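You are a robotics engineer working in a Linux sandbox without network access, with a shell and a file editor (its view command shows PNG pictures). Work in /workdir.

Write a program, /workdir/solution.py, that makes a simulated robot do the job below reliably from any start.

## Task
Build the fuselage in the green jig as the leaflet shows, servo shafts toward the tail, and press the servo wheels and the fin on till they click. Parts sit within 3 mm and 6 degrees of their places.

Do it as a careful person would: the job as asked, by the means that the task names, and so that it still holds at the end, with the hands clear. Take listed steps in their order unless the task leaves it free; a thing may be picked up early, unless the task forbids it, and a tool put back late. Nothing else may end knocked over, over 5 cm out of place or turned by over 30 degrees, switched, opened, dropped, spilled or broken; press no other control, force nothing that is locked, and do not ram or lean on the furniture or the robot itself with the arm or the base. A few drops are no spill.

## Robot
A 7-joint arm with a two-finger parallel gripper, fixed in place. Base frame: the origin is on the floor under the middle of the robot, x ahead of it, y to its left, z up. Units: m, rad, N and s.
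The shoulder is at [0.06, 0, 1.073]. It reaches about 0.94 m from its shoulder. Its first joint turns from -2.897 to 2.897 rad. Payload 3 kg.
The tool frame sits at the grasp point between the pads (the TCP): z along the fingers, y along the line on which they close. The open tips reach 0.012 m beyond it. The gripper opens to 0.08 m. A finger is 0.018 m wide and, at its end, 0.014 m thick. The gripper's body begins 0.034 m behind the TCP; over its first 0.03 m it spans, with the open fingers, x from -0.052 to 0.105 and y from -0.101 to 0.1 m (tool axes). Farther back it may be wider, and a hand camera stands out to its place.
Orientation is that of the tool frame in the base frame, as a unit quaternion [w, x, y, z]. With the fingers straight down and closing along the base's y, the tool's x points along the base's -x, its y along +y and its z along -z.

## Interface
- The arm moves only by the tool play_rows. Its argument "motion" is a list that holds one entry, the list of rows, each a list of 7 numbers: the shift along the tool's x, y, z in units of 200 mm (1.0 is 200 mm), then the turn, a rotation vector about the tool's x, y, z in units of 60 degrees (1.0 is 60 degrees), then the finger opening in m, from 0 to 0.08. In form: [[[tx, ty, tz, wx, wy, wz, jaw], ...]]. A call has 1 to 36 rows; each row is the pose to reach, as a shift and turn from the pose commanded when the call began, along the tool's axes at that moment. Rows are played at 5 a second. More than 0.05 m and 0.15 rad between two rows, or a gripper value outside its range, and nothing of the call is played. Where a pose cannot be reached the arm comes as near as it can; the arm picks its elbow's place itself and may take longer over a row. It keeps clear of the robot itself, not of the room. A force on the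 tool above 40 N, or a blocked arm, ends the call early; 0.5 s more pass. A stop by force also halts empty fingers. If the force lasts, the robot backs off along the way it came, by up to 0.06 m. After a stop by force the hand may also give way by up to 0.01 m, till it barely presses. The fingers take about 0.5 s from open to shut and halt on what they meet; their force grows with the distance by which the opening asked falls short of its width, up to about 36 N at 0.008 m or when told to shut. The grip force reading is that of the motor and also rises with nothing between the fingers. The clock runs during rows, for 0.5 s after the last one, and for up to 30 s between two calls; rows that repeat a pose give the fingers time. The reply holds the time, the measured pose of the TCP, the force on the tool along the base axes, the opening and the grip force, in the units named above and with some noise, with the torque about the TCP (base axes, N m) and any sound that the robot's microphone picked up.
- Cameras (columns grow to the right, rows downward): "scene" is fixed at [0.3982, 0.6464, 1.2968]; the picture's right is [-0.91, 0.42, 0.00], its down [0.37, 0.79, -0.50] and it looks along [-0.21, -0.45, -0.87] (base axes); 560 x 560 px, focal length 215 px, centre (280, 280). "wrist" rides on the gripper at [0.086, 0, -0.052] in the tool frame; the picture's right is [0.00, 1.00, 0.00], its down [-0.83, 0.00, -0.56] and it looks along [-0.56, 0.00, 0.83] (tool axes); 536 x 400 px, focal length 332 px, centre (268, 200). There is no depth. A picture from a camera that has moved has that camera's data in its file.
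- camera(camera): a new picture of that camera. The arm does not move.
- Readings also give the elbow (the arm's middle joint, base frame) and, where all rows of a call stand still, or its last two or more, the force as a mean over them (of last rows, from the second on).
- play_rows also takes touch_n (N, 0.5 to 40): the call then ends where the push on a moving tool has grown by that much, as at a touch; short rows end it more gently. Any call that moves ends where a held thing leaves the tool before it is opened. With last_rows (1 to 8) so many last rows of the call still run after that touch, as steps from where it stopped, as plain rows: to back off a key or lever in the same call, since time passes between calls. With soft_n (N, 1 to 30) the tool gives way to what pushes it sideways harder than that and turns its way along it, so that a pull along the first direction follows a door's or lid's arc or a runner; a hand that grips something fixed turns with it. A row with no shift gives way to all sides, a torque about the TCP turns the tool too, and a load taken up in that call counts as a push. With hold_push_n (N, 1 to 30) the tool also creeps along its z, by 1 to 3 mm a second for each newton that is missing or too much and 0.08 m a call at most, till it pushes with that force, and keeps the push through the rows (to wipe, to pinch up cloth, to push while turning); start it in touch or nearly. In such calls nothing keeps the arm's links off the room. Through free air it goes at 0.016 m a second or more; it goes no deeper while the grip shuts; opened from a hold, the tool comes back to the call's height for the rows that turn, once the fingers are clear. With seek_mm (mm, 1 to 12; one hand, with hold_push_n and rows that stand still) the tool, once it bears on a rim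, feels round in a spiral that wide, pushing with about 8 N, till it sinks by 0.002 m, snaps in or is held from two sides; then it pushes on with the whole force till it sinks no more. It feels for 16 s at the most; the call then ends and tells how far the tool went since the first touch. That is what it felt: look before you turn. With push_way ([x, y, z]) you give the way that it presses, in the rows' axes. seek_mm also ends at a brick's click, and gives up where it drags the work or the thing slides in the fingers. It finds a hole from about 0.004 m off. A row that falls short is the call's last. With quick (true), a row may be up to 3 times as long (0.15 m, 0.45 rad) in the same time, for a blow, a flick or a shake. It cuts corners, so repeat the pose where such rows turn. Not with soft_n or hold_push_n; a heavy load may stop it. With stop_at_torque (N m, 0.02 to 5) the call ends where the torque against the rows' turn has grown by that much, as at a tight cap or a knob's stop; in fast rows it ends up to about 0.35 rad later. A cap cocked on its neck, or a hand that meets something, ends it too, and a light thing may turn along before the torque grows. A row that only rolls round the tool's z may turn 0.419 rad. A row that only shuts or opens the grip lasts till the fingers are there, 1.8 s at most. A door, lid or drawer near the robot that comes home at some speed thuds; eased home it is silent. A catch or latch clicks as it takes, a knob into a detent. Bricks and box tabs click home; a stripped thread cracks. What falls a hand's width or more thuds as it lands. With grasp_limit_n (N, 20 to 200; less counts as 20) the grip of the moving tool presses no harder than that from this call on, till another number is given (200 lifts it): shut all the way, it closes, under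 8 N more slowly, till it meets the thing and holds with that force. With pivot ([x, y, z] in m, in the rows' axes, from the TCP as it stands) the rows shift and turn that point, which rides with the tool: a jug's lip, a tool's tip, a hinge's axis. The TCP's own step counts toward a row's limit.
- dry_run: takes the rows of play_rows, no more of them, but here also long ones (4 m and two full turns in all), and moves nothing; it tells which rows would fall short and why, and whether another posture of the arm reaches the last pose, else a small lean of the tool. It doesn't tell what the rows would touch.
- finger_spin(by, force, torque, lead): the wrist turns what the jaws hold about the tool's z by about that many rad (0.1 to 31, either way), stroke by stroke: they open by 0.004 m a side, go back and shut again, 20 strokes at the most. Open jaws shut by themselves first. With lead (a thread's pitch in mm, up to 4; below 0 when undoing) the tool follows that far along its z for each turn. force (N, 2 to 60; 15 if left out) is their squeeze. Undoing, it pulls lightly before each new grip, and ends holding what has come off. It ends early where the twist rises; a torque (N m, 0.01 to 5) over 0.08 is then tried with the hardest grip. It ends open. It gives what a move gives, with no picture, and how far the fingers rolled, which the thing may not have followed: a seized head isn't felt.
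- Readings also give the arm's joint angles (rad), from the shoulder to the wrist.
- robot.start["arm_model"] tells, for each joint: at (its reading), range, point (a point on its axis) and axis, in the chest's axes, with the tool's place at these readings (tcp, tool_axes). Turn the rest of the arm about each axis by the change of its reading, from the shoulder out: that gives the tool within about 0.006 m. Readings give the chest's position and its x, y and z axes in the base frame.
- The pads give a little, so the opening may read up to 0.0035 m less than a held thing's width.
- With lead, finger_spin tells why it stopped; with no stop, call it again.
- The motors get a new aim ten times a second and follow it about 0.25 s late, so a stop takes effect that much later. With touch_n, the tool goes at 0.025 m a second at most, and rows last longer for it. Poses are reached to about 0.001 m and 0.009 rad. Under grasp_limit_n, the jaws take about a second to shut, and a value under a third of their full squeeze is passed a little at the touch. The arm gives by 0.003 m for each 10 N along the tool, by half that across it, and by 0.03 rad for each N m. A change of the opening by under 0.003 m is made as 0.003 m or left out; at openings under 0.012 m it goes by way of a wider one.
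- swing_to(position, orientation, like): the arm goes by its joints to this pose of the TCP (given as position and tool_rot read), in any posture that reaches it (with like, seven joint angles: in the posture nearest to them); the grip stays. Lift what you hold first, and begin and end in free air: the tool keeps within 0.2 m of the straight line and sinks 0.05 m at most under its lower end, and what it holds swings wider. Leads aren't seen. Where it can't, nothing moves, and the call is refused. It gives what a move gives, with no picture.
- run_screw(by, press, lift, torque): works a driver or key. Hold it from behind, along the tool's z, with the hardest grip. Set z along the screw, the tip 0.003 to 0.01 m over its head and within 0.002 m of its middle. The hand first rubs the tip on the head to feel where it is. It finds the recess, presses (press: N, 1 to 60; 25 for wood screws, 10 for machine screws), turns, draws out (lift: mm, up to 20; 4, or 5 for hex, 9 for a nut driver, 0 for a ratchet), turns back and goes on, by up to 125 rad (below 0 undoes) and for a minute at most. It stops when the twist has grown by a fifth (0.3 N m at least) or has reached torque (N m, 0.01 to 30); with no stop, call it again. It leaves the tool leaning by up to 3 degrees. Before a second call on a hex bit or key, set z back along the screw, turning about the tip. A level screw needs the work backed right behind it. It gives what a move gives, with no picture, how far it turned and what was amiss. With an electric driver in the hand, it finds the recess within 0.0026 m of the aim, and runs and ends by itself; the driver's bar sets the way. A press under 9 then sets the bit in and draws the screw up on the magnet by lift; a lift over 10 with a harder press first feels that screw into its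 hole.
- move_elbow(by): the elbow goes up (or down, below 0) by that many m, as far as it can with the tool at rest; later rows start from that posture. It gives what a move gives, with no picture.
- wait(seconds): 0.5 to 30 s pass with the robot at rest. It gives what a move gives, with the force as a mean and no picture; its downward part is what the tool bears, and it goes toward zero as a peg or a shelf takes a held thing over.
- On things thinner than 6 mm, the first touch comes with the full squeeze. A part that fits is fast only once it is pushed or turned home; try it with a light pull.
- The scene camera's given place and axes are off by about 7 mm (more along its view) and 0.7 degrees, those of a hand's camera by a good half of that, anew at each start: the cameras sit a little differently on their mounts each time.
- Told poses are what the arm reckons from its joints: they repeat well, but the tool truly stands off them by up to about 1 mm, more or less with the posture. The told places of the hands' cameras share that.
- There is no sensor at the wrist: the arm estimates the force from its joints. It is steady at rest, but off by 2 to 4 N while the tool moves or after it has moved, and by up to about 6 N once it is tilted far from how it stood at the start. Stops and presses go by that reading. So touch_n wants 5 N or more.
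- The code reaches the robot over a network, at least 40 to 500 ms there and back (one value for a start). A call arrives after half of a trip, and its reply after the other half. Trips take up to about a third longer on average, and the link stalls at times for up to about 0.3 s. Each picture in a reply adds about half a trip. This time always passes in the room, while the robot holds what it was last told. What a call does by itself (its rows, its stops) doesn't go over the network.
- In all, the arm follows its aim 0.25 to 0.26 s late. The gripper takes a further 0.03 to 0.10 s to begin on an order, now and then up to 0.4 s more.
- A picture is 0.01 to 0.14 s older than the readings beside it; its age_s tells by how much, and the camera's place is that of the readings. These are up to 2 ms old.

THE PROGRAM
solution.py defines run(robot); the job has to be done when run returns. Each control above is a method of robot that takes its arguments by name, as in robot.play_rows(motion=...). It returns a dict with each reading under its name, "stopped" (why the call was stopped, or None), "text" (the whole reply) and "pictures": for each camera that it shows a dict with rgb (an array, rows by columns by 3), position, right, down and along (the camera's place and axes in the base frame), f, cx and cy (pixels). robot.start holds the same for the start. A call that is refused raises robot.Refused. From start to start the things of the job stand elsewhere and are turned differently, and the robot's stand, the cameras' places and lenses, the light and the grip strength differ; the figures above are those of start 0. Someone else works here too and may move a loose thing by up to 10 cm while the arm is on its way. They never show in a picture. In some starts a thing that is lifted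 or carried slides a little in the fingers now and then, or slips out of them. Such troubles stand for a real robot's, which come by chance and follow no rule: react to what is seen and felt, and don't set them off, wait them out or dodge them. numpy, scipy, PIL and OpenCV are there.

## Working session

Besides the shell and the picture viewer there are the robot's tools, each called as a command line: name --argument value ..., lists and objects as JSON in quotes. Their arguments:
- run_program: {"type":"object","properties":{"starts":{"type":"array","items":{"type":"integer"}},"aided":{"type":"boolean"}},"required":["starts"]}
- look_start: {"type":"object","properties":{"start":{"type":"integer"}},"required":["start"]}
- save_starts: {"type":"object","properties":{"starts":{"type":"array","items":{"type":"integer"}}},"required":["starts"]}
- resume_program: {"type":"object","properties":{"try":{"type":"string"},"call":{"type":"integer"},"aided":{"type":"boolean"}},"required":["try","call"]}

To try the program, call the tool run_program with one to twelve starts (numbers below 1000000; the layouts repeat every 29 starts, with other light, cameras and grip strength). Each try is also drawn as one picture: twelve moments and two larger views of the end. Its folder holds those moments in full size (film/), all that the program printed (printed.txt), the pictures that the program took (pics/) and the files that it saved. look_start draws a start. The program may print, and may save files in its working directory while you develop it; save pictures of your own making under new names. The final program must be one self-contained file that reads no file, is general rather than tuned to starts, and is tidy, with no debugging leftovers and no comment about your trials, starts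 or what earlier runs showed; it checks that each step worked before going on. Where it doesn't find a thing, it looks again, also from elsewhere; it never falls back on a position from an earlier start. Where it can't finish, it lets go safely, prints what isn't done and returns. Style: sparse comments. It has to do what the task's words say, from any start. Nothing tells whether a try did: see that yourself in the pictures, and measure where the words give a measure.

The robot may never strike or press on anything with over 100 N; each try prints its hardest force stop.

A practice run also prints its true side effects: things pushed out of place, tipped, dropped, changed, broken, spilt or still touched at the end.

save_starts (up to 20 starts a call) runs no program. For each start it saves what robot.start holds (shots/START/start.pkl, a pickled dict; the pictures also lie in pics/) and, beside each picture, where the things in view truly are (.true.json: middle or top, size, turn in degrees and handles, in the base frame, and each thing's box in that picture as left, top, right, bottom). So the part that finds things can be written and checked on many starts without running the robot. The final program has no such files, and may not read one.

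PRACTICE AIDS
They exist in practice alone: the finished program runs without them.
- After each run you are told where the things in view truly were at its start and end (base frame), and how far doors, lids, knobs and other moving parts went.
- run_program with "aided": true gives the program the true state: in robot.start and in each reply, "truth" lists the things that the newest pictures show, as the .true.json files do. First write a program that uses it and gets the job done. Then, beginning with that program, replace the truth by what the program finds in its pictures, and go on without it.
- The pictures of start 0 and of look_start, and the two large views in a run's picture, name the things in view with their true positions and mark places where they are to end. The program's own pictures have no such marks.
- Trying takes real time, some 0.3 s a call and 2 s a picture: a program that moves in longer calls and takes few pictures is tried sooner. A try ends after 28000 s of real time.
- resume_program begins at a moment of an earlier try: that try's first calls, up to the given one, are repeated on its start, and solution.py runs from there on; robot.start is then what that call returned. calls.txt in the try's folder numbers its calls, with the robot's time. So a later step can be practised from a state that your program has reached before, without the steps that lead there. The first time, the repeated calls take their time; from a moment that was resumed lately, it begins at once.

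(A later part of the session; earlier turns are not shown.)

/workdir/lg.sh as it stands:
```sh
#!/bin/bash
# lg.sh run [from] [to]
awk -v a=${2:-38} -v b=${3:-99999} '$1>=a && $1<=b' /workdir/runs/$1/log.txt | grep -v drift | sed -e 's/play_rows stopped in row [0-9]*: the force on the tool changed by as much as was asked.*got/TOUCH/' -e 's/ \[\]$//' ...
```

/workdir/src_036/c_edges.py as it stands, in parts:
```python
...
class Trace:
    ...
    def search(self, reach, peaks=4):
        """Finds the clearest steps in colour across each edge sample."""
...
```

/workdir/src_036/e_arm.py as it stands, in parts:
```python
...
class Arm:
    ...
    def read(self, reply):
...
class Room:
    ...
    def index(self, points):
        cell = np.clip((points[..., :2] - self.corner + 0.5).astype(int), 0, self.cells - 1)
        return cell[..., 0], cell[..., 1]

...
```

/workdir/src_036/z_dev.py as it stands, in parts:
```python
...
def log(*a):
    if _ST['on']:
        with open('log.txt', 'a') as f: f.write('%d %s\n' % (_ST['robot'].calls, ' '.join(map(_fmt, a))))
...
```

View /workdir/tmp/a.png

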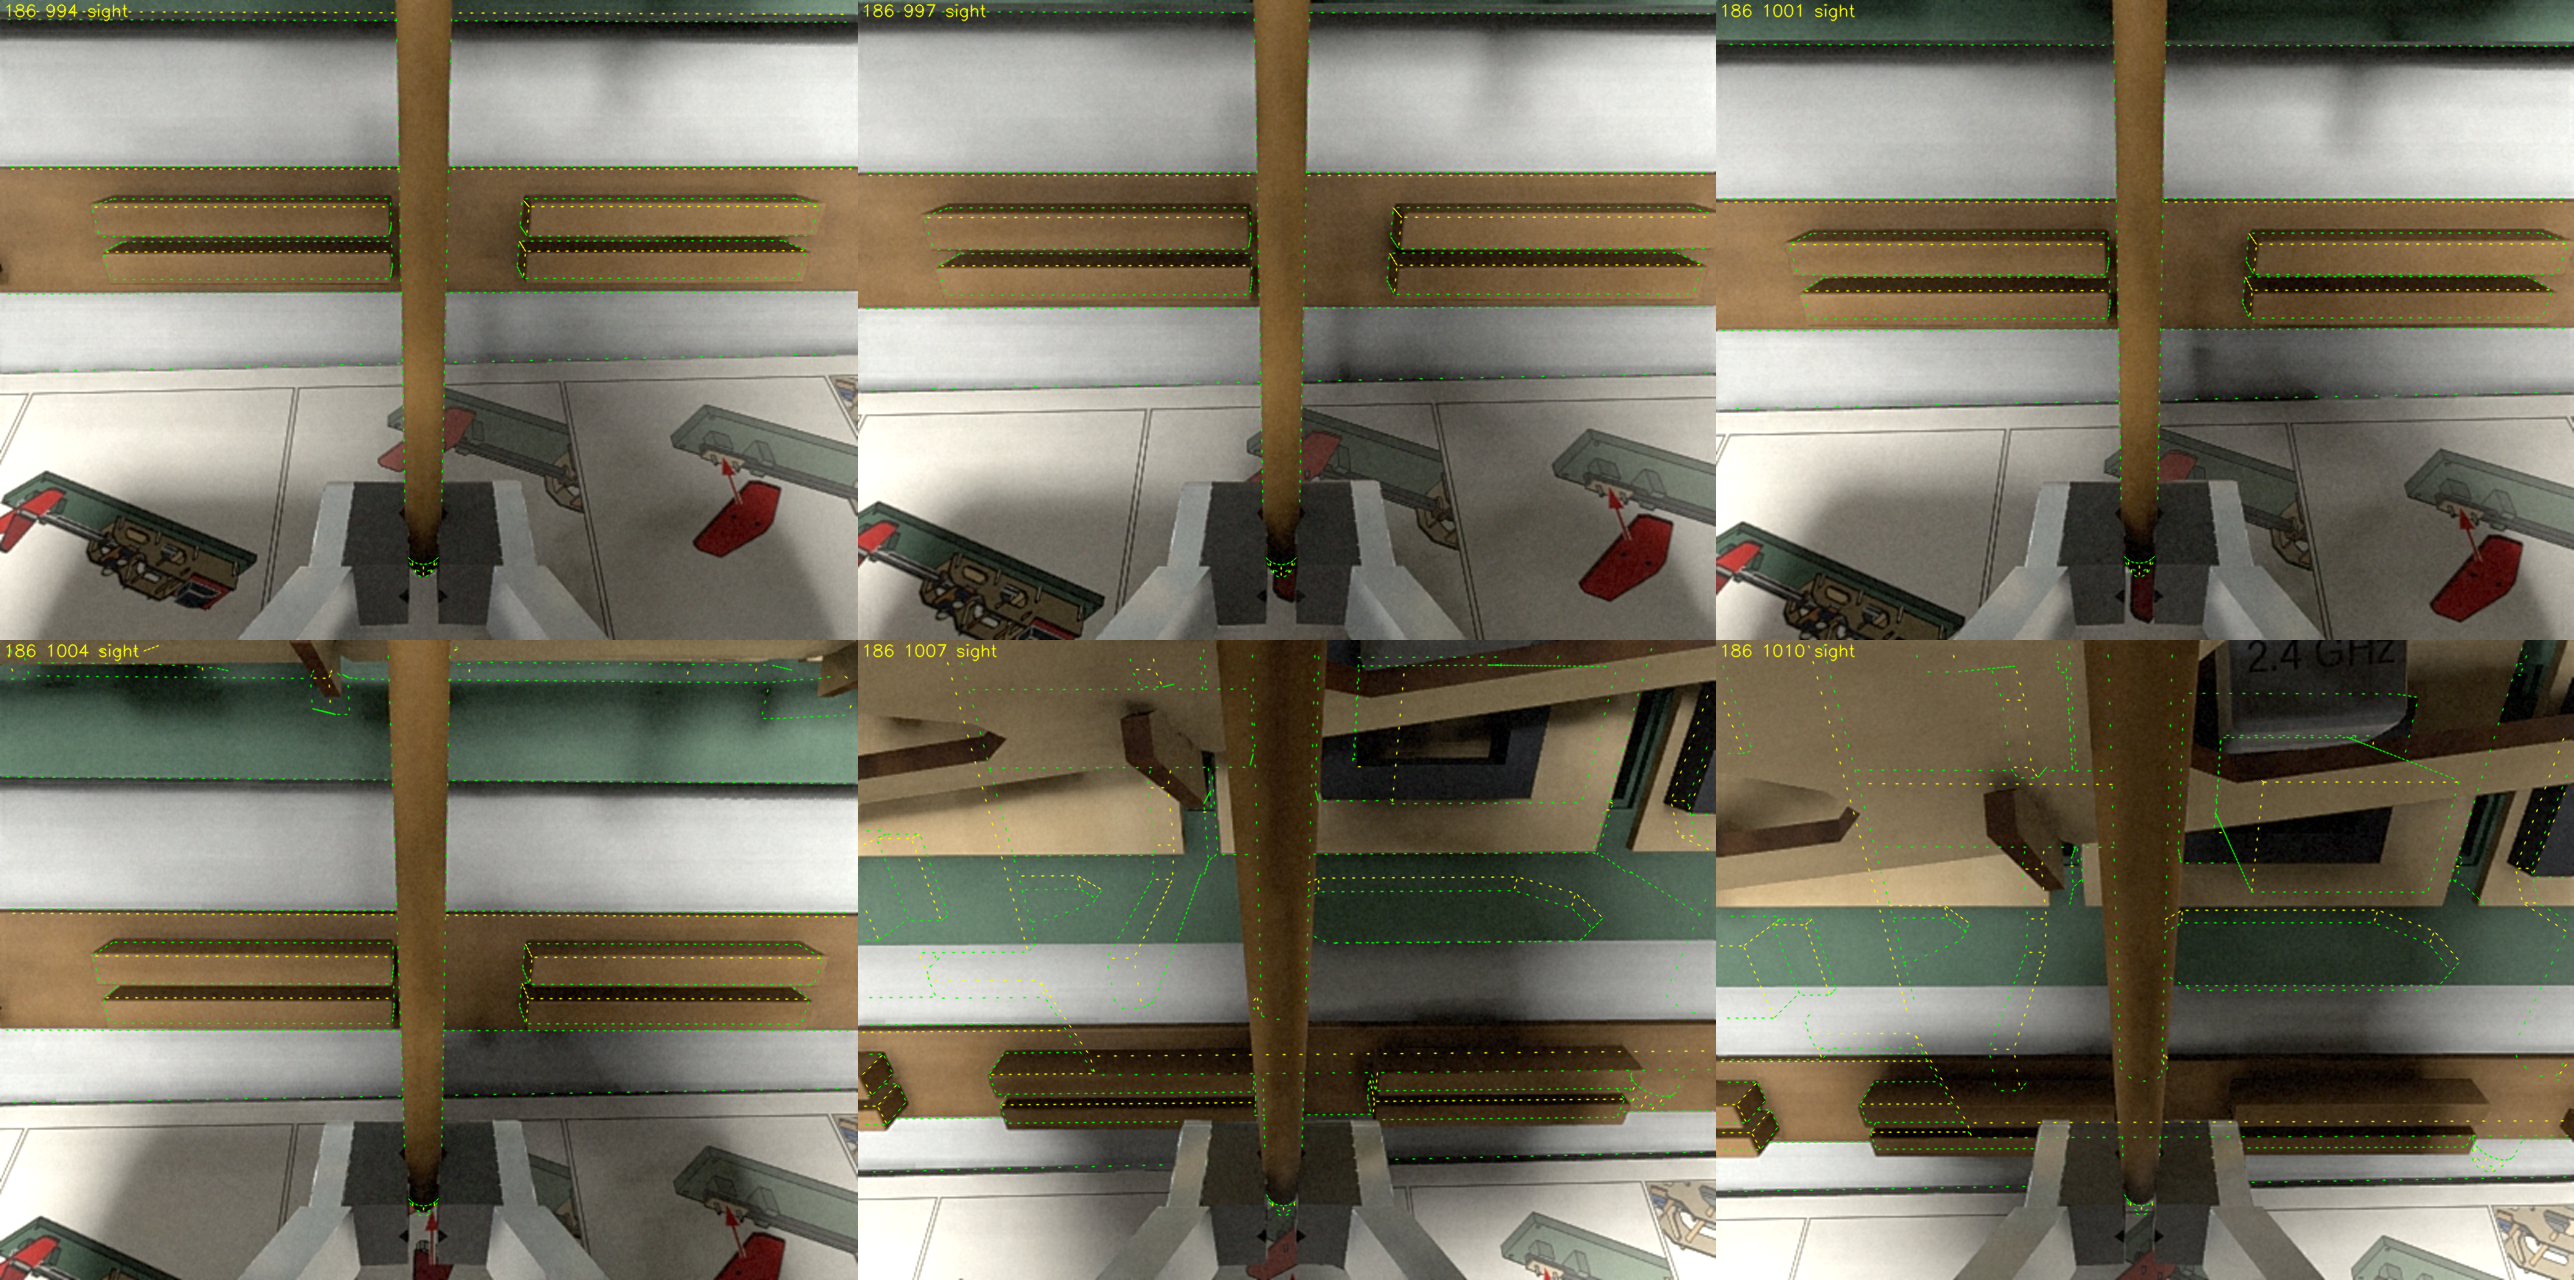

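```bash
cd /workdir && cat > tmp/d1.py <<'EOF'
import glob,re,sys
for f in sorted(glob.glob('/workdir/runs/0[23]*/log.txt')):
    L=open(f).read().split('\n'); cur=None
    for l in L:
        if ' plan dowel' in l or '=====' in l or 'TROUBLE' in l:
            if cur: print(cur+(' TROUBLE' if 'TROUBLE' in l else '')); cur=None
        m=re.search(r'plan dowel \((\d+).*?\) \((\S+) (\S+) (\S+)\|\S+ (\S+)',l)
        if m: cur='%s %s y%s z%s p%s:'%(f.split('/')[3].replace('start',''),m[1],m[3][:3],m[4][0],m[5][:-2])
        elif cur:
            m=re.search(r'in hand (\w+) \[(\S+) (\S+) (\S+)\|(\S+) (\S+) (\S+)\]',l)
            if m: cur+=' %s%s'%(m[6],'*'*(m[1]=='True'))
            m=re.search(r'pushed (\S+)',l)
            if m: cur+=' |%d'%round(float(m[1]))
EOF
python3 tmp/d1.py | sed 's/-0\.0/0/g; s/\b0\./\./g' | cut -c1-150; cat src/c_edges.py
```

```text
020_58 107 y-46 z3 p0: -.3 -.3 |68 -.4 |23 -.1 |11 -.2 |0
020_58 163 y-46 z3 p0: -.2 -.2 |68 -.3 |24 0 |9 .1 |1
020_59 107 y-46 z3 p0: .0 .0 |68 -.1 |23 .1 |10 .1 |1
020_59 163 y-46 z3 p0: -.2 -.2 |68 -.2 |23 -.1 |14 0 |14 -.1 -.1 |68 -.2 |23 0 |9 -.2 |2
020_60 107 y-46 z3 p0: -.2 -.1 |68 -.2 |22 -.1 |11 .0 |0
020_60 163 y-46 z3 p0: -.1 -.1 |68 -.3 |23 .0 |10 .1 |0
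020_62 107 y46. z3 p0: -.2 -.2 |68 -.2 |22 -.1 |10 -.2 |0
020_62 163 y-46 z3 p0: -.9 -.8 |69 -.8 |22 -.6 |11 -.6 |0
020_63 107 y-46 z3 p0: -.3 -.3 |69 -.4 |22 -.2 |10 -.2 |0
020_63 163 y46. z3 p-10: .0 -.1 |68 0 |23 .0 |10 0 |-1
020_66 107 y46. z3 p0: -.5 -.6 |68 -.5 |23 -.4 |10 -.4 |0
020_66 163 y-46 z3 p0: -.3 -.2 |68 -.3 |23 -.1 |10 -.3 |1
020_68 107 y46. z3 p0: 0 0 |67 .0 |23 .1 |12 -.1 |12 -.4 -.4 |68 -.3 |23 -.3 |12 -.4 |11 -.6 -.6 |68 -.4 |23 -.4 |10 -.4 |-1
020_68 163 y-46 z3 p0: -.6 -.6 |68 -.5 |23 -.4 |10 -.4 |0
020_69 107 y-46 z3 p0: -.3 -.2 |68 -.4 |23 -.2 |10 -.1 |1
020_69 163 y-46 z3 p0: -.5 -.5 |68 -.4 |23 -.3 |10 -.3 |0
023_71 107 y46. z3 p0: .4 .5 |68 .5 |23 .4 |12 .4 |11 .6 .6 |68 .6 |23 .6 |12 .6 |10 .6 .6 |68 .6 |23 .6 |11 .6 |11 TROUBLE
023_71 107 y-46 z3 p0: TROUBLE
023_72 107 y46. z3 p0: -.2 -.3 |70 -.2 |23 -.2 |10 -.2 |1
023_72 163 y-46 z3 p0: .0 .1 |68 0 |22 .0 |11 -.1 |1
023_72 163 y46. z3 p-10: TROUBLE
023_72 163 y46. z3 p-10: TROUBLE
023_72 163 y46. z3 p-10: TROUBLE
023_72 163 y46. z3 p-10: TROUBLE
023_72 163 y46. z3 p-10: TROUBLE
023_72 107 y-46 z1 p0: TROUBLE
023_73 107 y46. z3 p0: -.2 -.3 |68 -.2 |24 -.2 |10 -.3 |-2
023_73 163 y-46 z3 p0: .1 .0 |68 -.1 |23 .1 |10 .1 |-1
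023_74 107 y-46 z3 p0: -.3 -.3 |68 -.3 |23 -.2 |10 -.2 |0
023_74 163 y-46 z3 p0: -.1 -.1 |68 -.3 |23 0 |12 -.1 |1
023_74 163 y-46 z3 p0: .3 0 |68 .1 |23 .0 |10 .0 |0
023_77 107 y-46 z3 p0: -.1 -.1 |68 0 |23 .1 |10 .1 |-1
023_77 163 y46. z3 p0: -.3 -.3 |69 -.2 |25 -.2 |10 -.4 |0
023_77 163 y-46 z3 p-10: TROUBLE
023_77 163 y46. z3 p-10: TROUBLE
023_77 163 y46. z3 p-10: TROUBLE
023_77 163 y46. z3 p-10: TROUBLE
023_77 163 y46. z3 p-10: TROUBLE
023_78 107 y-46 z3 p0: -.2 -.2 |68 -.2 |23 -.1 |9 -.1 |0
023_78 163 y-46 z3 p0: -.2 -.1 |68 -.2 |23 .1 |10 .1 |0
023_78 107 y46. z1 p0: .5 .6 |68 .5 |23 .8 |13 .6 |11 .2 .2 |68 .3 |23 .3 |12 .3 |-1
023_78 163 y46. z3 p-10: TROUBLE
023_78 163 y-46 z3 p0: TROUBLE
023_78 163 y-46 z3 p0: TROUBLE
023_78 163 y-46 z3 p0: TROUBLE
023_78 107 y46. z3 p0: TROUBLE
023_78 107 y-47 z2 p-20: TROUBLE
023_79 107 y-46 z3 p0: -.1 -.2 |68 -.2 |23 -.1 |10 0 |1
023_79 163 y46. z3 p-10: .1 .1 |68 .0 |23 .1 |12 -.1 |0
023_80 107 y-46 z3 p0: -.4 -.4 |68 -.5 |23 -.3 |10 -.3 |0
023_80 163 y-46 z3 p0: .0 0 |68 -.2 |23 .0 |10 0 |0
023_80 163 y46. z3 p-10: TROUBLE
023_80 107 y-47 z2 p-20: TROUBLE
023_80 107 y-47 z2 p-20: TROUBLE
023_80 163 y46. z3 p-10: TROUBLE
023_80 163 y-46 z3 p0: TROUBLE
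023_81 107 y46. z3 p0: -.1 -.1 |69 0 |23 0 |10 -.1 |0
023_81 163 y46. z1 p-10: .1 .1 |69 .1 |23 -.1 |12 -.2 |11 -.4 -.4 |68 -.4 |23 -.1 |10 -.3 -.2 -.2 |68 -.2 |23 -.1 |10 -.2 |-2
023_81 163 y46. z3 p-10: TROUBLE
023_81 163 y-46 z3 p0: TROUBLE
023_81 163 y-46 z3 p0: TROUBLE
023_81 163 y46. z3 p-10: TROUBLE
023_81 163 y46. z3 p-10: TROUBLE
023_81 163 y46. z3 p-10: TROUBLE
023_81 163 y46. z3 p-10: TROUBLE
023_81 107 y-46 z1 p0: TROUBLE
029_111 107 y46. z3 p0: .1 .0 |85 .2 |68 .3 |23 .2 |10 .6 |1
029_111 163 y46. z3 p0: .7 1.0 |85 .9 |68 1.2 |23 1.7 |11 2.6* |0
029_112 107 y46. z3 p0: .5 .5 |84 .5 |68 .6 |24 .9 |10 .9 |1
029_112 163 y46. z3 p0: -1.2 -1.1 |85 -1.2 |68 -1.3 |23 -1.2 |10 -1.1 |1
029_113 107 y46. z3 p0: .5 .6 |85 .5 |69 .7 |23 .7 |10 .6 |0
029_113 163 y-46 z3 p0: .1 .3 |85 -.1 |69 -.3 |24 1.0 |10 .8 |1
029_114 107 y46. z3 p0: -.1 -.1 |85 .0 |69 .0 |23 .1 |10 0 |0
029_114 163 y46. z3 p-10: .8 1.1 |85 .9 |68 1.1 |22 .8 |10 1.1 |0
029_115 107 y46. z3 p0: .2 .4 |85 .5 |68 .6 |23 .6 |10 1.0 |1
029_115 163 y46. z3 p-10: .6 .8 |85 .7 |68 1.0 |23 .8 |10 .8 |0
029_116 107 y-46 z3 p0: .0 .1 |85 -.1 |68 -.8 |23 .6 |10 1.1 |1
029_116 163 y46. z3 p0: -.1 -.1 |84 -.1 |69 .2 |23 .4 |10 .4 |0
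029_117 107 y46. z3 p0: -2.9* -.2 |85 -.2 |68 -.1 |23 .1 |10 -.2 |2
029_117 163 y46. z3 p-10: -1.7 -1.7 |85 -1.8 |68 -1.7 |23 -1.9 |10 -1.9 |0
029_118 107 y46. z3 p0: .3 .3 |85 .4 |68 .3 |23 .3 |10 .4 |0
029_118 163 y46. z3 p0: 1.1 1.2 |85 1.4 |68 1.6 |23 1.7 |10 2.2* |0
029_119 107 y46. z3 p0: .4 .4 |85 .4 |68 .5 |23 .5 |10 .7 |0
029_119 163 y46. z3 p-10: .5 .7 |85 .7 |69 .6 |23 .5 |10 .6 |0
029_120 107 y46. z3 p0: -5.4* -.1 |85 -.1 |69 0 |23 .1 |10 .1 |0
029_120 163 y46. z3 p-10: .1 .2 |85 .1 |68 .2 |23 .2 |10 .3 |0
029_121 107 y46. z3 p0: .4 .5 |85 .4 |69 .8 |23 .9 |10 1.0 |1
029_121 163 y46. z3 p0: .5 .5 |84 .5 |68 .7 |23 .7 |11 .6 |0
029_122 107 y-46 z3 p0: -.6 -.5 |85 -1.4 |68 -1.6 |23 .4 |10 .3 |0
029_122 163 y46. z3 p-10: .9 1.0 |85 .9 |68 1.1 |23 .1 |10 -.4 |0
031_124 107 y46. z1 p0: TROUBLE
031_124 107 y-46 z3 p0: -.2 -.2 |85 -.3 |68 -.3 |23 .8 |10 .2 |1
031_124 163 y46. z3 p0: TROUBLE
031_125 107 y46. z3 p-10: TROUBLE
031_125 107 y-46 z3 p0: .1 .0 |84 -.1 |68 -.2 |24 .2 |10 .2 |1
031_125 163 y46. z3 p-10: TROUBLE
031_125 163 y-46 z3 p0: .4 .5 |85 .5 |68 .6 |23 1.0 |10 1.1 |1
031_126 107 y46. z3 p0: TROUBLE
031_126 107 y-46 z3 p0: .5 .5 |85 .5 |68 .5 |23 .8 |10 .8 |0
031_126 163 y46. z3 p0: TROUBLE
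031_126 163 y-47 z2 p-20: -.2 -.3 |85 -.4 |69 -.6 |23 -.4 |12 0 -.3 |23 -.2 |14 .6 -.3 |23 1.1 |10 1.6 |2
031_127 107 y46. z3 p0: TROUBLE
031_127 107 y-46 z3 p0: .4 .4 |85 .5 |68 .3 |23 .7 |10 .8 |1
031_127 163 y46. z3 p0: TROUBLE
031_127 163 y-46 z3 p0: .8 .9 |85 .7 |68 1.1 |23 1.3 |10 1.4 |1
031_128 107 y-46 z3 p0: TROUBLE
031_128 107 y46. z3 p0: 1.0 .8 |87 .7 |68 1.2 |23 1.5 |11 1.2 |0
031_128 163 y-46 z3 p0: TROUBLE
031_128 163 y46. z3 p-10: 1.4 1.4 |85 1.6 |68 2.0* |23 .5 |11 .7 |-1
031_129 107 y-46 z3 p0: TROUBLE
031_129 107 y46. z3 p0: .0 -.1 |85 .0 |68 .2 |24 .6 |10 .4 |2
031_129 163 y46. z3 p-10: TROUBLE
031_129 163 y-46 z3 p0: -.7 -.6 |85 -1.5 |67 -.6 |22 1.7 |10 3.1* |0
031_130 107 y46. z3 p0: TROUBLE
031_130 107 y-46 z3 p0: .1 .2 |85 .1 |68 0 |23 .2 |10 .2 |0
031_130 163 y46. z3 p0: TROUBLE
031_130 163 y-46 z3 p0: .3 .4 |85 .4 |68 .2 |24 .4 |10 .4 |0
031_131 107 y46. z3 p0: TROUBLE
031_131 107 y-46 z3 p0: -.2 -.1 |84 -.1 |68 -1.4 |23 .5 |10 .4 |0
031_131 163 y46. z3 p-10: TROUBLE
031_131 163 y-46 z3 p0: .2 .4 |85 .2 |68 .1 |24 1.3 |10 2.1* |0
031_132 163 y46. z3 p0: TROUBLE
031_132 163 y-46 z3 p0: .2 .2 |85 -.2 |68 .2 |23 1.1 |10 1.7 |0
031_134 107 y46. z3 p-10: TROUBLE
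031_134 107 y-46 z3 p0: -.4 -.6 |84 -.5 |68 0 |23 -.2 |14 .5 .2 |23 -.1 |11 .6 .1 |23 0 |13 .3 0 -.9 -.8 |85 -.5 |68 -.4 |23 .1 |11 .3 -.7 |22 -.2 |12
031_134 163 y46. z3 p-10: TROUBLE
036_182 107 y46. z1 p0: .0 .0 |85 .2 |68 .4 |23 .5 |10 .8 |0
036_182 163 y46. z3 p0: .1 .1 |85 .1 |68 .1 |23 .6 |10 .7 |0
036_184 107 y-46 z3 p0: .4 .6 |85 .5 |68 .2 |23 .9 |10 1.0 |-1
036_184 163 y46. z3 p0: .5 .6 |85 .6 |68 .6 |23 .8 |10 1.2 |0
036_186 107 y46. z3 p0: -3.0* .0 |85 .1 |68 .1 |23 .2 |10 .2 |1
036_186 163 y46. z3 p-10: .8 .8 |86 -1.3 |68 5.5* |23 .6 |10 1.7 1.5 |23 .5 |10 .2 |2
036_188 107 y-46 z3 p0: .3 .5 |85 .5 |68 .1 |23 .8 |10 1.3 |0
036_188 163 y46. z3 p0: .1 .2 |85 .2 |68 .6 |23 .8 |11 1.3 |0
036_190 107 y46. z1 p0: -.2 -.3 |84 -.2 |68 -.3 |23 -.2 |10 -.2 |0
036_190 163 y46. z3 p0: .7 .6 |84 .8 |68 .8 |23 1.9 |10 2.9* |0
036_192 107 y46. z3 p0: .1 .1 |84 .2 |68 .2 |24 .7 |10 .9 |0
036_192 163 y46. z3 p-10: .5 .6 |85 .7 |68 .7 |22 1.6 |10 1.9 |0
036_194 107 y46. z3 p0: -1.4 -1.1 |85 -1.2 |68 -.8 |24 -.3 |10 -.1 |0
036_194 163 y46. z3 p-10: -1.1 -.8 |85 -.8 |68 -1.0 |23 -.9 |10 -1.4 |-1
036_196 107 y-46 z3 p0: -.4 -.2 |84 -.3 |68 -2.2* |23 -.2 |13 2.6* -1.9 |23 0 |10 1.2 1.2 |23 1.2 |10 1.1 |-1
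036_196 163 y46. z3 p-10: .8 .6 |85 .8 |68 1.0 |23 .5 |10 .6 |-1
036_198 107 y46. z3 p0: .9 .9 |85 .9 |67 1.3 |23 1.4 |10 1.4 |1
036_198 163 y46. z3 p0: .4 .6 |85 .6 |68 .7 |23 1.1 |10 1.2 |0
036_200 107 y-46 z3 p0: -.2 -.1 |85 -.1 |68 -.3 |23 .3 |10 .5 |1
036_200 163 y46. z3 p0: 1.1 1.3 |84 1.3 |68 2.1* |22 .8 |10 1.6 |0
036_201 107 y-46 z3 p0: .2 .3 |85 .3 |68 .3 |23 1.3 |10 1.8 |1
036_201 163 y46. z3 p-10: .4 .5 |85 .4 |68 .4 |23 .4 |10 .8 |0
036_202 107 y-46 z3 p0: .3 .5 |85 .5 |68 .4 |23 0 |10 .2 |0
036_202 163 y46. z3 p-10: 1.2 .9 |85 1.2 |70 6.2* |23 1.7 |10 1.9 2.6* |24 5.3* |10 3.1* |2


# ---------------------------------------------------------------- pictures

class View:
    """A picture, the pose of its camera, and the bodies of the hand that show in it."""

    def __init__(self, picture, camera, hand=()):
        self.rgb = np.asarray(picture['rgb'])
        self.f = picture['f']
        self.centre = np.array([picture['cx'], picture['cy']]) - 0.5
        self.size = np.array(self.rgb.shape[1::-1])
        self.camera = camera
        self.hand = list(hand)
        self.smooth = cv2.GaussianBlur(self.rgb.astype(np.float32), (0, 0), 0.6)

    def project(self, points):
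        c = (points - self.camera[:3, 3]) @ self.camera[:3, :3]
        return c[..., :2] / np.maximum(c[..., 2:], 1e-3) * self.f + self.centre

    def rays(self, pixels):
        flat = (np.asarray(pixels, float) - self.centre) / self.f
        return np.concatenate([flat, np.ones_like(flat[..., :1])], -1) @ self.camera[:3, :3].T

    def at_height(self, pixels, z):
        rays, eye = self.rays(pixels), self.camera[:3, 3]
        return eye + rays * (z - eye[2]) / np.minimum(rays[..., 2:], -1e-3)

    def inside(self, pixels, border=3):
        return ((pixels > border) & (pixels < self.size - 1 - border)).all(-1)

    def visible(self, points, bodies, slack=0.4):
        """Which points are in the picture and not behind one of the (shape, pose) bodies."""
        pixels = self.project(points)
        shown = self.inside(pixels)
        for shape, T in [(s, self.camera @ T) for s, T in self.hand] + list(bodies):
            back = inv(T)
            eye, local = apply(back, self.camera[:3, 3]), apply(back, points)
            for prism in shape.prisms:
                outline = self.project(apply(T, prism.corners))
                near = shown & ((pixels >= outline.min(0)) & (pixels <= outline.max(0))).all(1)
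                if near.any():
                    shown[near] = ~prism.hides(local[near], eye, slack)
        return shown


def sample(image, pixels):
    flat = pixels.reshape(len(pixels), -1, 2).astype(np.float32)
    values = cv2.remap(image, flat, None, cv2.INTER_LINEAR, borderMode=cv2.BORDER_REPLICATE)
    return values.reshape(pixels.shape[:-1] + image.shape[2:])


def contours(shape, eye, creases=True):
    """The edge samples that face an eye: indices, points, and whether they are on the rim."""
    sight = unit(eye - shape.points)
    d1, d2 = (shape.n1 * sight).sum(1), (shape.n2 * sight).sum(1)
    rim = (d1 > 0) != (d2 > 0)
    crease = (d1 > 0.08) & (d2 > 0.08) & (shape.bend < 0.87) & creases
    index = np.flatnonzero(rim | crease)
    rim, radius = rim[index], shape.radius[index, None]
    both = (shape.n1 + shape.n2)[index] / (1 + shape.bend[index, None])
    out = unit(np.cross(shape.tangent[index], sight[index]))
    out *= np.where((out * both).sum(1) < 0, -1, 1)[:, None]
    points = shape.points[index] + radius * (np.where(rim[:, None], out, unit(both)) - both)
    return index, points, out, rim


class Trace:
    """Where a body's edges should be in a view, and the steps in colour found near them."""

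    def __init__(self, view, shape, T, others=(), most=700):
        self.view = view
        index, points, out, rim = contours(shape, apply(inv(T), view.camera[:3, 3]))
        placed = apply(T, points)
        pixels = view.project(placed)
        along = view.project(placed + shape.tangent[index] @ T[:3, :3].T * 0.1) - pixels
        keep = view.inside(pixels) & (np.linalg.norm(along, axis=1) * 10 * shape.length[index] > 1.5)
        self.stride = 1 + int(keep.sum() // (2 * most))
        keep &= np.arange(len(keep)) % self.stride == 0
        keep[keep] = view.visible(placed[keep], [(shape, T), *others])
        self.index, self.points, self.rim = index[keep], points[keep], rim[keep]
        self.pixels, self.along = pixels[keep], unit(along[keep])
        self.normal = self.along @ np.array([[0, -1], [1, 0]])
        outward = view.project(placed[keep] + out[keep] @ T[:3, :3].T * 0.1) - self.pixels
        self.normal *= np.where((self.normal * outward).sum(1) < 0, -1, 1)[:, None]
        self.paint = shape.paint[self.index]
        self.weight = np.minimum(shape.share[self.index], 1) * np.where(self.rim, 1, 0.5)

    def __len__(self):
        return len(self.index)

    def search(self, reach, peaks=4):
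        """Finds the clearest steps in colour across each edge sample."""
        offsets = np.arange(-reach - 1.5, reach + 1.6, 0.5)
        line = self.pixels[:, None] + offsets[:, None] * self.normal[:, None]
        left, mid, right = (sample(self.view.smooth, line + s * self.along[:, None]) for s in (-1.3, 0, 1.3))
        colour = (left + mid + right) / 3
        slope = np.linalg.norm(colour[:, 2:] - colour[:, :-2], axis=2)
        sideways = np.linalg.norm(left - right, axis=2)[:, 2:-2] / 2.6
        a, b, c = slope[:, :-2], slope[:, 1:-1], slope[:, 2:]
        contrast = b / (colour[:, 2:-2].mean(2) + 25)
        strength = contrast ** 2 / (contrast ** 2 + 0.09 ** 2) * b ** 2 / (b ** 2 + 6 * sideways ** 2 + 4)
        strength *= (b > a) & (b >= c) & self.view.inside(line[:, 2:-2], 1)
        place = offsets[2:-2] + 0.25 * (a - c) / np.minimum(a + c - 2 * b, -1e-6)
        best = np.argsort(-strength * (1 + contrast) / (1 + (offsets[2:-2] / reach) ** 2), axis=1)[:, :peaks]
        self.found = np.clip(np.take_along_axis(place, best, 1), -reach - 1, reach + 1)
        self.strength = np.take_along_axis(strength, best, 1)

    def match(self, T, spread):
        """Per sample: the distance to the likeliest step, and how much it counts."""
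        moved = ((self.view.project(apply(T, self.points)) - self.pixels) * self.normal).sum(1)
        gaps = self.found - moved[:, None]
        likely = self.strength * np.exp(-0.5 * (gaps / spread) ** 2)
        total = likely.sum(1)
        self.fit = likely.max(1)
        return (likely * gaps).sum(1) / (total + 1e-9), self.weight * total / (total + 0.25)

    def jacobian(self, T):
        """Pixels across each edge for a step of the body along its own axes."""
        to_camera = inv(self.view.camera) @ T
        c = apply(to_camera, self.points)
        depth = c[:, 2:]
        gain = np.c_[self.normal, -(self.normal * c[:, :2] / depth).sum(1)] * self.view.f / depth
        gain = gain @ to_camera[:3, :3]
        return np.c_[gain, np.cross(self.points, gain)]


class Fit:
    """A body's pose, refined till its edges lie on those in the views."""

    def __init__(self, shape, guess, views, others=(), prior=None, reaches=(8, 4, 2.5), start=None):
        prior = stiffness(10, 10) if prior is None else prior
        self.pose = T = guess if start is None else start
        self.score, self.samples, self.information = 0.0, 0.0, np.zeros((6, 6))
        for reach in reaches:
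            self.traces = [t for t in (Trace(v, shape, T, others) for v in views) if len(t) > 3]
            if not self.traces:
                return
            for trace in self.traces:
                trace.search(reach)
            for spread in np.geomspace(reach / 2, max(reach / 5, 0.6), 6):
                H, g = np.zeros((6, 6)), np.zeros(6)
                for trace in self.traces:
                    gap, weight = trace.match(T, spread)
                    J = trace.jacobian(T)
                    weighted = J.T * weight / (0.5 + spread) ** 2
                    H += weighted @ J
                    g += weighted @ gap
                T = nudged(T, np.linalg.solve(H + prior, 1.3 * g + prior @ difference(T, guess)))
        for trace in self.traces:
            trace.match(T, 0.9)
        self.pose, self.information = T, H
        self.samples = sum(t.weight.sum() for t in self.traces)
        self.score = sum(t.weight @ t.fit for t in self.traces) / self.samples


def weakest(weights, values, slopes, doubt):
    """The mean value of edges in the direction in which it is least. Slopes are complex numbers."""
    turns = slopes ** 2 / (np.abs(slopes) ** 2 + 1e-9)
    a, b = (weights * values).sum(-1), weights.sum(-1) + doubt
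    c, d = (weights * values * turns).sum(-1), (weights * turns).sum(-1)
    p, q = np.array([a * b - (c * d.conj()).real, a * a - np.abs(c) ** 2]) / (b * b - np.abs(d) ** 2)
    return p - np.sqrt(np.maximum(p * p - q, 0))
```

```bash
cd /workdir && cat > tmp/d2.py <<'EOF'
import glob,re,sys
for f in sorted(glob.glob('/workdir/runs/0[23][169]*/log.txt')):
    L=[l for l in open(f).read().split('\n')]; cur=None
    for i,l in enumerate(L):
        m=re.search(r'plan dowel \((\d+).*?\) \((\S+) (\S+) (\S+)\|\S+ (\S+)',l)
        if m:
            if cur and '|' in cur: print(cur)
            cur='%s %s y%s p%s:'%(f.split('/')[3].replace('start',''),m[1],m[3][:1],m[5][:-2])
        m=re.search(r'pushed (\S+)',l)
        if m: d=round(float(m[1]))
        if ' entered ' in l:
            o=eval(l[l.index('[['):])
            cur+=' |%d %s %s (%.1f %.1f)'%(d,L[i-2].split()[3],L[i-1].split()[3],o[0][1],o[1][1])
    if cur and '|' in cur: print(cur)
EOF
python3 tmp/d2.py | sed 's/-0\.0/0/g; s/\b0\./\./g' | grep -E "p-[12]0|036" | cut -c1-150
```

```text
029_114 163 y4 p-10: |68 .70 .00 (2.4 .0) |10 .33 .00 (-1.8 .0)
029_115 163 y4 p-10: |68 .72 .00 (.2 .0) |10 .47 .45 (-.6 1.0)
029_117 163 y4 p-10: |68 .81 .00 (-.1 .0) |10 .60 .50 (-.3 1.2)
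029_119 163 y4 p-10: |69 .63 .00 (2.7 .0) |10 .62 .00 (-2.7 .0)
029_120 163 y4 p-10: |68 .60 .00 (1.9 .0) |10 .59 .00 (-1.7 .0)
029_122 163 y4 p-10: |68 .71 .00 (.1 .0) |10 .52 .47 (-.3 1.4)
031_126 163 y- p-20: |69 .00 .26 (.0 -2.7) |12 .65 .55 (3.9 3.1) |14 .68 .48 (3.9 3.1) |10 .59 .45 (-1.8 -3.6)
031_128 163 y4 p-10: |68 .08 .00 (1.8 .0) |11 .46 .37 (-2.4 2.7)
036_182 107 y4 p0: |68 .60 .00 (-.7 .0) |10 .59 .00 (0 .0)
036_182 163 y4 p0: |68 .87 .00 (-.4 .0) |10 .50 .00 (.7 .0)
036_184 107 y- p0: |68 .00 .50 (.0 .0) |10 .03 .60 (-1.8 .1)
036_184 163 y4 p0: |68 .68 .00 (.3 .0) |10 .53 .12 (-.2 .2)
036_186 107 y4 p0: |68 .00 .00 (.0 .0) |10 .59 .00 (.7 .0)
036_186 163 y4 p-10: |68 .23 .00 (1.6 .0) |10 .14 .00 (-3.3 .0) |10 .22 .00 (.4 .0)
036_188 107 y- p0: |68 .00 .63 (.0 -.1) |10 .00 .57 (.0 .2)
036_188 163 y4 p0: |68 .04 .00 (1.1 .0) |11 .48 .00 (-.2 .0)
036_190 107 y4 p0: |68 .63 .00 (.3 .0) |10 .53 .46 (-.2 .4)
036_190 163 y4 p0: |68 .49 .00 (-.2 .0) |10 .50 .07 (.6 -.7)
036_192 107 y4 p0: |68 .56 .00 (.1 .0) |10 .45 .00 (.1 .0)
036_192 163 y4 p-10: |68 .67 .00 (2.4 .0) |10 .26 .48 (-1.1 .1)
036_194 107 y4 p0: |68 .57 .00 (-.3 .0) |10 .47 .00 (-.5 .0)
036_194 163 y4 p-10: |68 .60 .00 (2.1 .0) |10 .46 .29 (-2.2 2.6)
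036_196 107 y- p0: |68 .00 .60 (.0 0) |13 .00 .52 (.0 .3) |10 .12 .62 (-1.9 3.5) |10 .15 .60 (-1.8 2.9)
036_196 163 y4 p-10: |68 .70 .00 (-.3 .0) |10 .59 .49 (-.4 1.3)
036_198 107 y4 p0: |67 .42 .00 (-.1 .0) |10 .59 .00 (-1.9 .0)
036_198 163 y4 p0: |68 .55 .00 (-.2 .0) |10 .53 .00 (-.1 .0)
036_200 107 y- p0: |68 .00 .49 (.0 .2) |10 .00 .49 (.0 .6)
036_200 163 y4 p0: |68 .53 .00 (-.5 .0) |10 .40 .06 (-.2 1.0)
036_201 107 y- p0: |68 .00 .00 (.0 .0) |10 .00 .59 (.0 .1)
036_201 163 y4 p-10: |68 .93 .00 (-.1 .0) |10 .63 .00 (0 .0)
036_202 107 y- p0: |68 .00 .59 (.0 .3) |10 .00 .57 (.0 -.4)
036_202 163 y4 p-10: |70 .41 .00 (1.8 .0) |10 .16 .00 (-4.2 .0) |10 .16 .04 (.1 -.7)
```

```bash
cd /workdir && W=220 ./lg.sh 036_start182 38 110 | head -40; echo; W=200 ./lg.sh 036_start188 0 9999 | grep -B12 -A8 -E "!!.*(40|force)" | head -60; echo;  W=200 ./lg.sh 036_start194 0 9999 | grep -B10 -A14 -E "grip on the tailplane"; W=200 ./lg.sh 036_start186 0 9999 | grep -B10 -A10 -E "met something by the forked"
```

```text
41 calibrated .63 [-3.9 -.6 1.5|.2 .2 .1]
41 find firewall (97.3 103.7 3.8|89.6 1.7 -.5) .60 .52 .81 11
41 find window former (321.1 105.1 3.8|90.0 0 -.1) .67 .58 .90 11
41 find forked former (-14.9 105.1 3.4|90.1 0 -.2) .65 .68 .93 11
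41 find low former (209.1 105.1 3.5|89.9 .1 0) .61 .61 .85 11
41 find dowel (411.0 -80.7 19.6|89.8 -16.6 1.1) .73 .71 1.02 11
41 find dowel (410.2 -120.6 19.6|90.0 12.7 .2) .73 .61 .97 11
41 find tailplane (425.4 -192.8 13.9|87.9 .7 .1) .76 .52 .97 11
41 find fin (600.0 115.1 4.1|-.3 0 0) .69 .53 .90 11
41 find hatch (456.7 123.7 5.0|-13.8 0 -.1) .72 .47 .91 11
41 find battery (526.2 252.8 16.0|75.9 .1 -.2) .58 .44 .76 11
41 find servo (544.0 37.3 20.0|-147.9 0 -.2) .51 .56 .73 11
41 find servo (685.0 -166.3 5.9|-71.8 0 -90.0) .47 .63 .73 11
41 find side (116.9 -153.0 5.8|0 .1 0) .66 .64 .91 11
41 find side (116.9 -198.0 5.7|0 0 0) .63 .62 .88 11
41 find boom (115.0 -98.0 24.8|0 0 .4) .64 .68 .91 11
41 find servo plate (545.1 -40.0 5.6|-47.7 -.1 .3) .64 .34 .78 11
41 find receiver (619.8 -50.1 24.9|-93.6 .2 .1) .52 .52 .72 11
41 find servo wheel (586.0 -117.1 4.0|-60.4 0 0) .88 .88 1.23 11
41 find servo wheel (632.1 -112.1 11.7|138.1 .4 -.5) .85 .85 1.19 11
42 ===== 0 battery clock 72.20 cpu 28.37 real 159.36
49 find battery (525.7 253.7 14.9|76.7 .3 1.9) .56 .52 .76 2
49 TROUBLE the battery cannot be gripped 
50 ===== 0 battery clock 95.00 cpu 42.04 real 220.24
56 find battery (526.1 252.6 16.0|75.9 .2 .1) .53 .64 .78 2
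56 aside battery (-80.0 -185.0 16.0|-90.0 0 0) (-15.4 0 18.4|180.0 40.0 180.0) 22.00 44.00 36.00 True None 4.92 9.06
62 pre-grasp .50 .02 [.9 .3 .2|.3 -.2 .5]
64 down False False 34.50 [-1.3, .2, .4] [.3 .5 -.4|.1 .2 -.2]
66 gripped 21.80 22.00 [-1.5, .2, .5] [.2 .4 -.3|.1 .2 -.2]
72   firm .20 .10 slid .42 .09 2.54
72 in hand True [2.3 .5 1.0|-.1 .2 .2]
74 set down [.3 -.2 -2.1|-.1 0 0]
78 ===== 0 battery clock 183.50 cpu 58.26 real 320.81
94 find battery (-81.0 -192.7 15.9|-89.5 -.1 .1) .44 .44 .61 2
94 plan battery (45.0 0 35.0|0 0 0) (0 0 9.0|0 0 180.0) 22.00 36.00 36.00 False None .50 .74
99 pre-grasp .50 .64 [-.2 .3 0|-.3 -.8 .3]
101 down False False 24.91 [1.7, -.5, -.1] [-.3 .1 .1|-.1 .1 .1]
103 gripped 21.80 22.00 [1.7, -.4, 0] [-.3 .1 0|0 .1 .1]
109   firm .58 .38 slid .58 .37 .06
109 in hand False [.1 0 .1|-.1 -.2 0]

132 in hand False [-.1 -.3 .1|-.2 -.6 0]
135   firm .62 .32 slid .62 .32 .03
135 in hand False [-.1 -.1 0|-.1 -.9 -.1]
136 lined up [-.1 -.4 -.6|0 .3 0]
138 pushed -.36 [-.2, 2.9, -.4] [.1 .2 .4|.1 .2 0]
138 centre [-.2, -.2, 0]
148 check receiver .59 .56 [.5 1.4 -.2|4.4 .4 -.3]
149 ===== 2 firewall clock 287.50 cpu 48.05 real 395.34
156 find firewall (96.9 103.9 3.3|90.1 2.0 .2) .53 .47 .72 2
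156 plan firewall (0 0 5.0|0 0 0) (0 22.0 41.0|-90.0 0 180.0) 3 17.00 25.00 False None .74 1.18
161 pre-grasp .64 .19 [-1.2 .2 .5|.2 2.3 -.2]
163 down False False 44.82 [.6, 2.8, 2.0] [-.1 .2 -.1|.3 .2 .1]
164 !! play_rows the force on the tool passed its limit at 40 N (the readings are from  
165 gripped 2.70 3 [.4, 2.3, .5] [-.3 .3 .9|-.1 -.3 .3]
171   firm .50 .71 slid .36 .70 4.65
171 in hand False [-.2 -.2 -.1|0 .1 0]
174   firm .49 .75 slid .40 .77 2.58
174 in hand False [-.2 -.1 -.1|-.1 0 -.1]
175 lined up [-.1 .5 -.2|0 0 .1]
177 pushed 1.01 [1.1, 2.6, 1.0] [-.2 -.3 -1.0|0 0 .1]
177 centre [-.2, -.2, 0]

1034 no low way
1040 !! swing_to the held thing left the tool 
1041 TROUBLE the tailplane slipped out of the fingers 
1042 ===== 17 tailplane clock 1911.70 cpu 107.99 real 1704.58
1052 find tailplane (469.5 -24.3 31.0|-86.9 34.3 -1.2) .48 .77 .72 2
1059 find tailplane (469.2 -27.9 38.0|-86.2 45.1 0) .65 .79 .97 2
1059 aside tailplane (-80.0 -125.0 13.9|-150.0 0 8.0) (4.2 63.4 4.9|-89.8 -10.0 -161.3) 46.00 60.00 60.00 True None 5.15 11.55
1065 pre-grasp .79 .79 [-.1 -.2 .3|.1 .4 .1]
1067 down False False 39.62 [.1, 2.0, 1.8] [-.4 -.7 .4|0 -.2 -.2]
1069 gripped .00 46.00 [-1.0, 1.5, 2.7] [.2 -.4 .2|.1 -.2 -.1]
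1070 TROUBLE the grip on the tailplane failed 
1072 ===== 17 tailplane clock 1971.40 cpu 120.49 real 1777.31
1081 find tailplane (502.1 -150.5 1.6|-168.2 -1.0 .2) .79 .45 .97 2
1087 find tailplane (502.2 -150.2 1.4|-168.1 .9 .1) .77 .64 1.03 2
1087 aside tailplane (-65.0 -140.0 2.0|-150.0 0 0) (5.1 -42.9 11.5|99.6 .2 179.2) 51.00 60.00 65.00 True None 2.96 6.88
1093 pre-grasp .77 .42 [.1 .1 .7|.2 -1.0 0]
1095 !! play_rows TOUCH 
1095 down True True 13.26 [1.0, .5, 2.0] [-.4 .3 0|-.1 .1 -.3]
1098 gripped 49.70 51.00 [.9, -.9, .9] [-.3 .4 1.0|0 .2 .2]
1104   firm .77 .31 slid .78 .31 .05
1104 in hand False [.4 0 -.5|.2 -.2 .2]
1106 !! play_rows TOUCH 
1106 set down [.7 .2 -.7|-.3 -.2 -.1]
1109 ===== 17 tailplane clock 2058.60 cpu 129.19 real 1846.36
1118 find tailplane (-65.1 -140.9 1.7|-150.0 .6 0) .76 .72 1.05 2
221 gripped 57.80 58.40 [.2, -2.2, -.5] [.2 .3 -.2|0 .1 0]
224 !! play_rows the held thing left the tool 
225 TROUBLE the forked former slipped out of the fingers 
227 ===== 4 forked former clock 391.90 cpu 43.85 real 485.73
236 find forked former (31.2 100.5 17.2|-1.4 89.1 -5.8) .64 .88 .99 2
243 find forked former (31.1 100.4 17.5|-24.8 89.4 -29.4) .65 .88 1.00 2
243 aside forked former (412.5 96.2 6.9|-60.0 82.0 -90.0) (-9.0 -4.5 23.6|-89.7 .2 -90.5) 48.00 62.00 62.00 True None 1.06 14.44
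248 pre-grasp .62 .78 [0 -.5 -.8|.6 -.5 .1]
250 !! play_rows TOUCH 
250 down True True 29.02 [-.9, -.9, 1.3] [.2 .2 3.0|0 0 -.1]
250 TROUBLE the fingers met something by the forked former 
252 ===== 4 forked former clock 440.60 cpu 59.47 real 530.16
261 find forked former (31.1 100.5 17.4|-13.0 89.3 -17.5) .65 .88 1.00 2
261 aside forked former (412.5 96.2 1.5|30.0 90.0 0) (-11.5 21.3 42.4|-89.9 11.1 -90.7) 65.00 79.00 79.00 True None 1.72 14.02
266 pre-grasp .62 .86 [-.2 -.6 -1.0|.1 -.2 -.3]
268 down False False 28.99 [-1.5, -.6, 1.8] [0 -.3 .1|-.3 0 0]
270 gripped 64.60 65.00 [-1.6, -.9, 2.7] [-.1 -.1 .2|-.1 0 0]
276   firm .59 .91 slid .59 .91 .03
276 in hand False [.7 -.5 -.5|0 .3 .4]
278 !! play_rows TOUCH 
278 set down [0 0 .4|.1 -.2 -.2]
```

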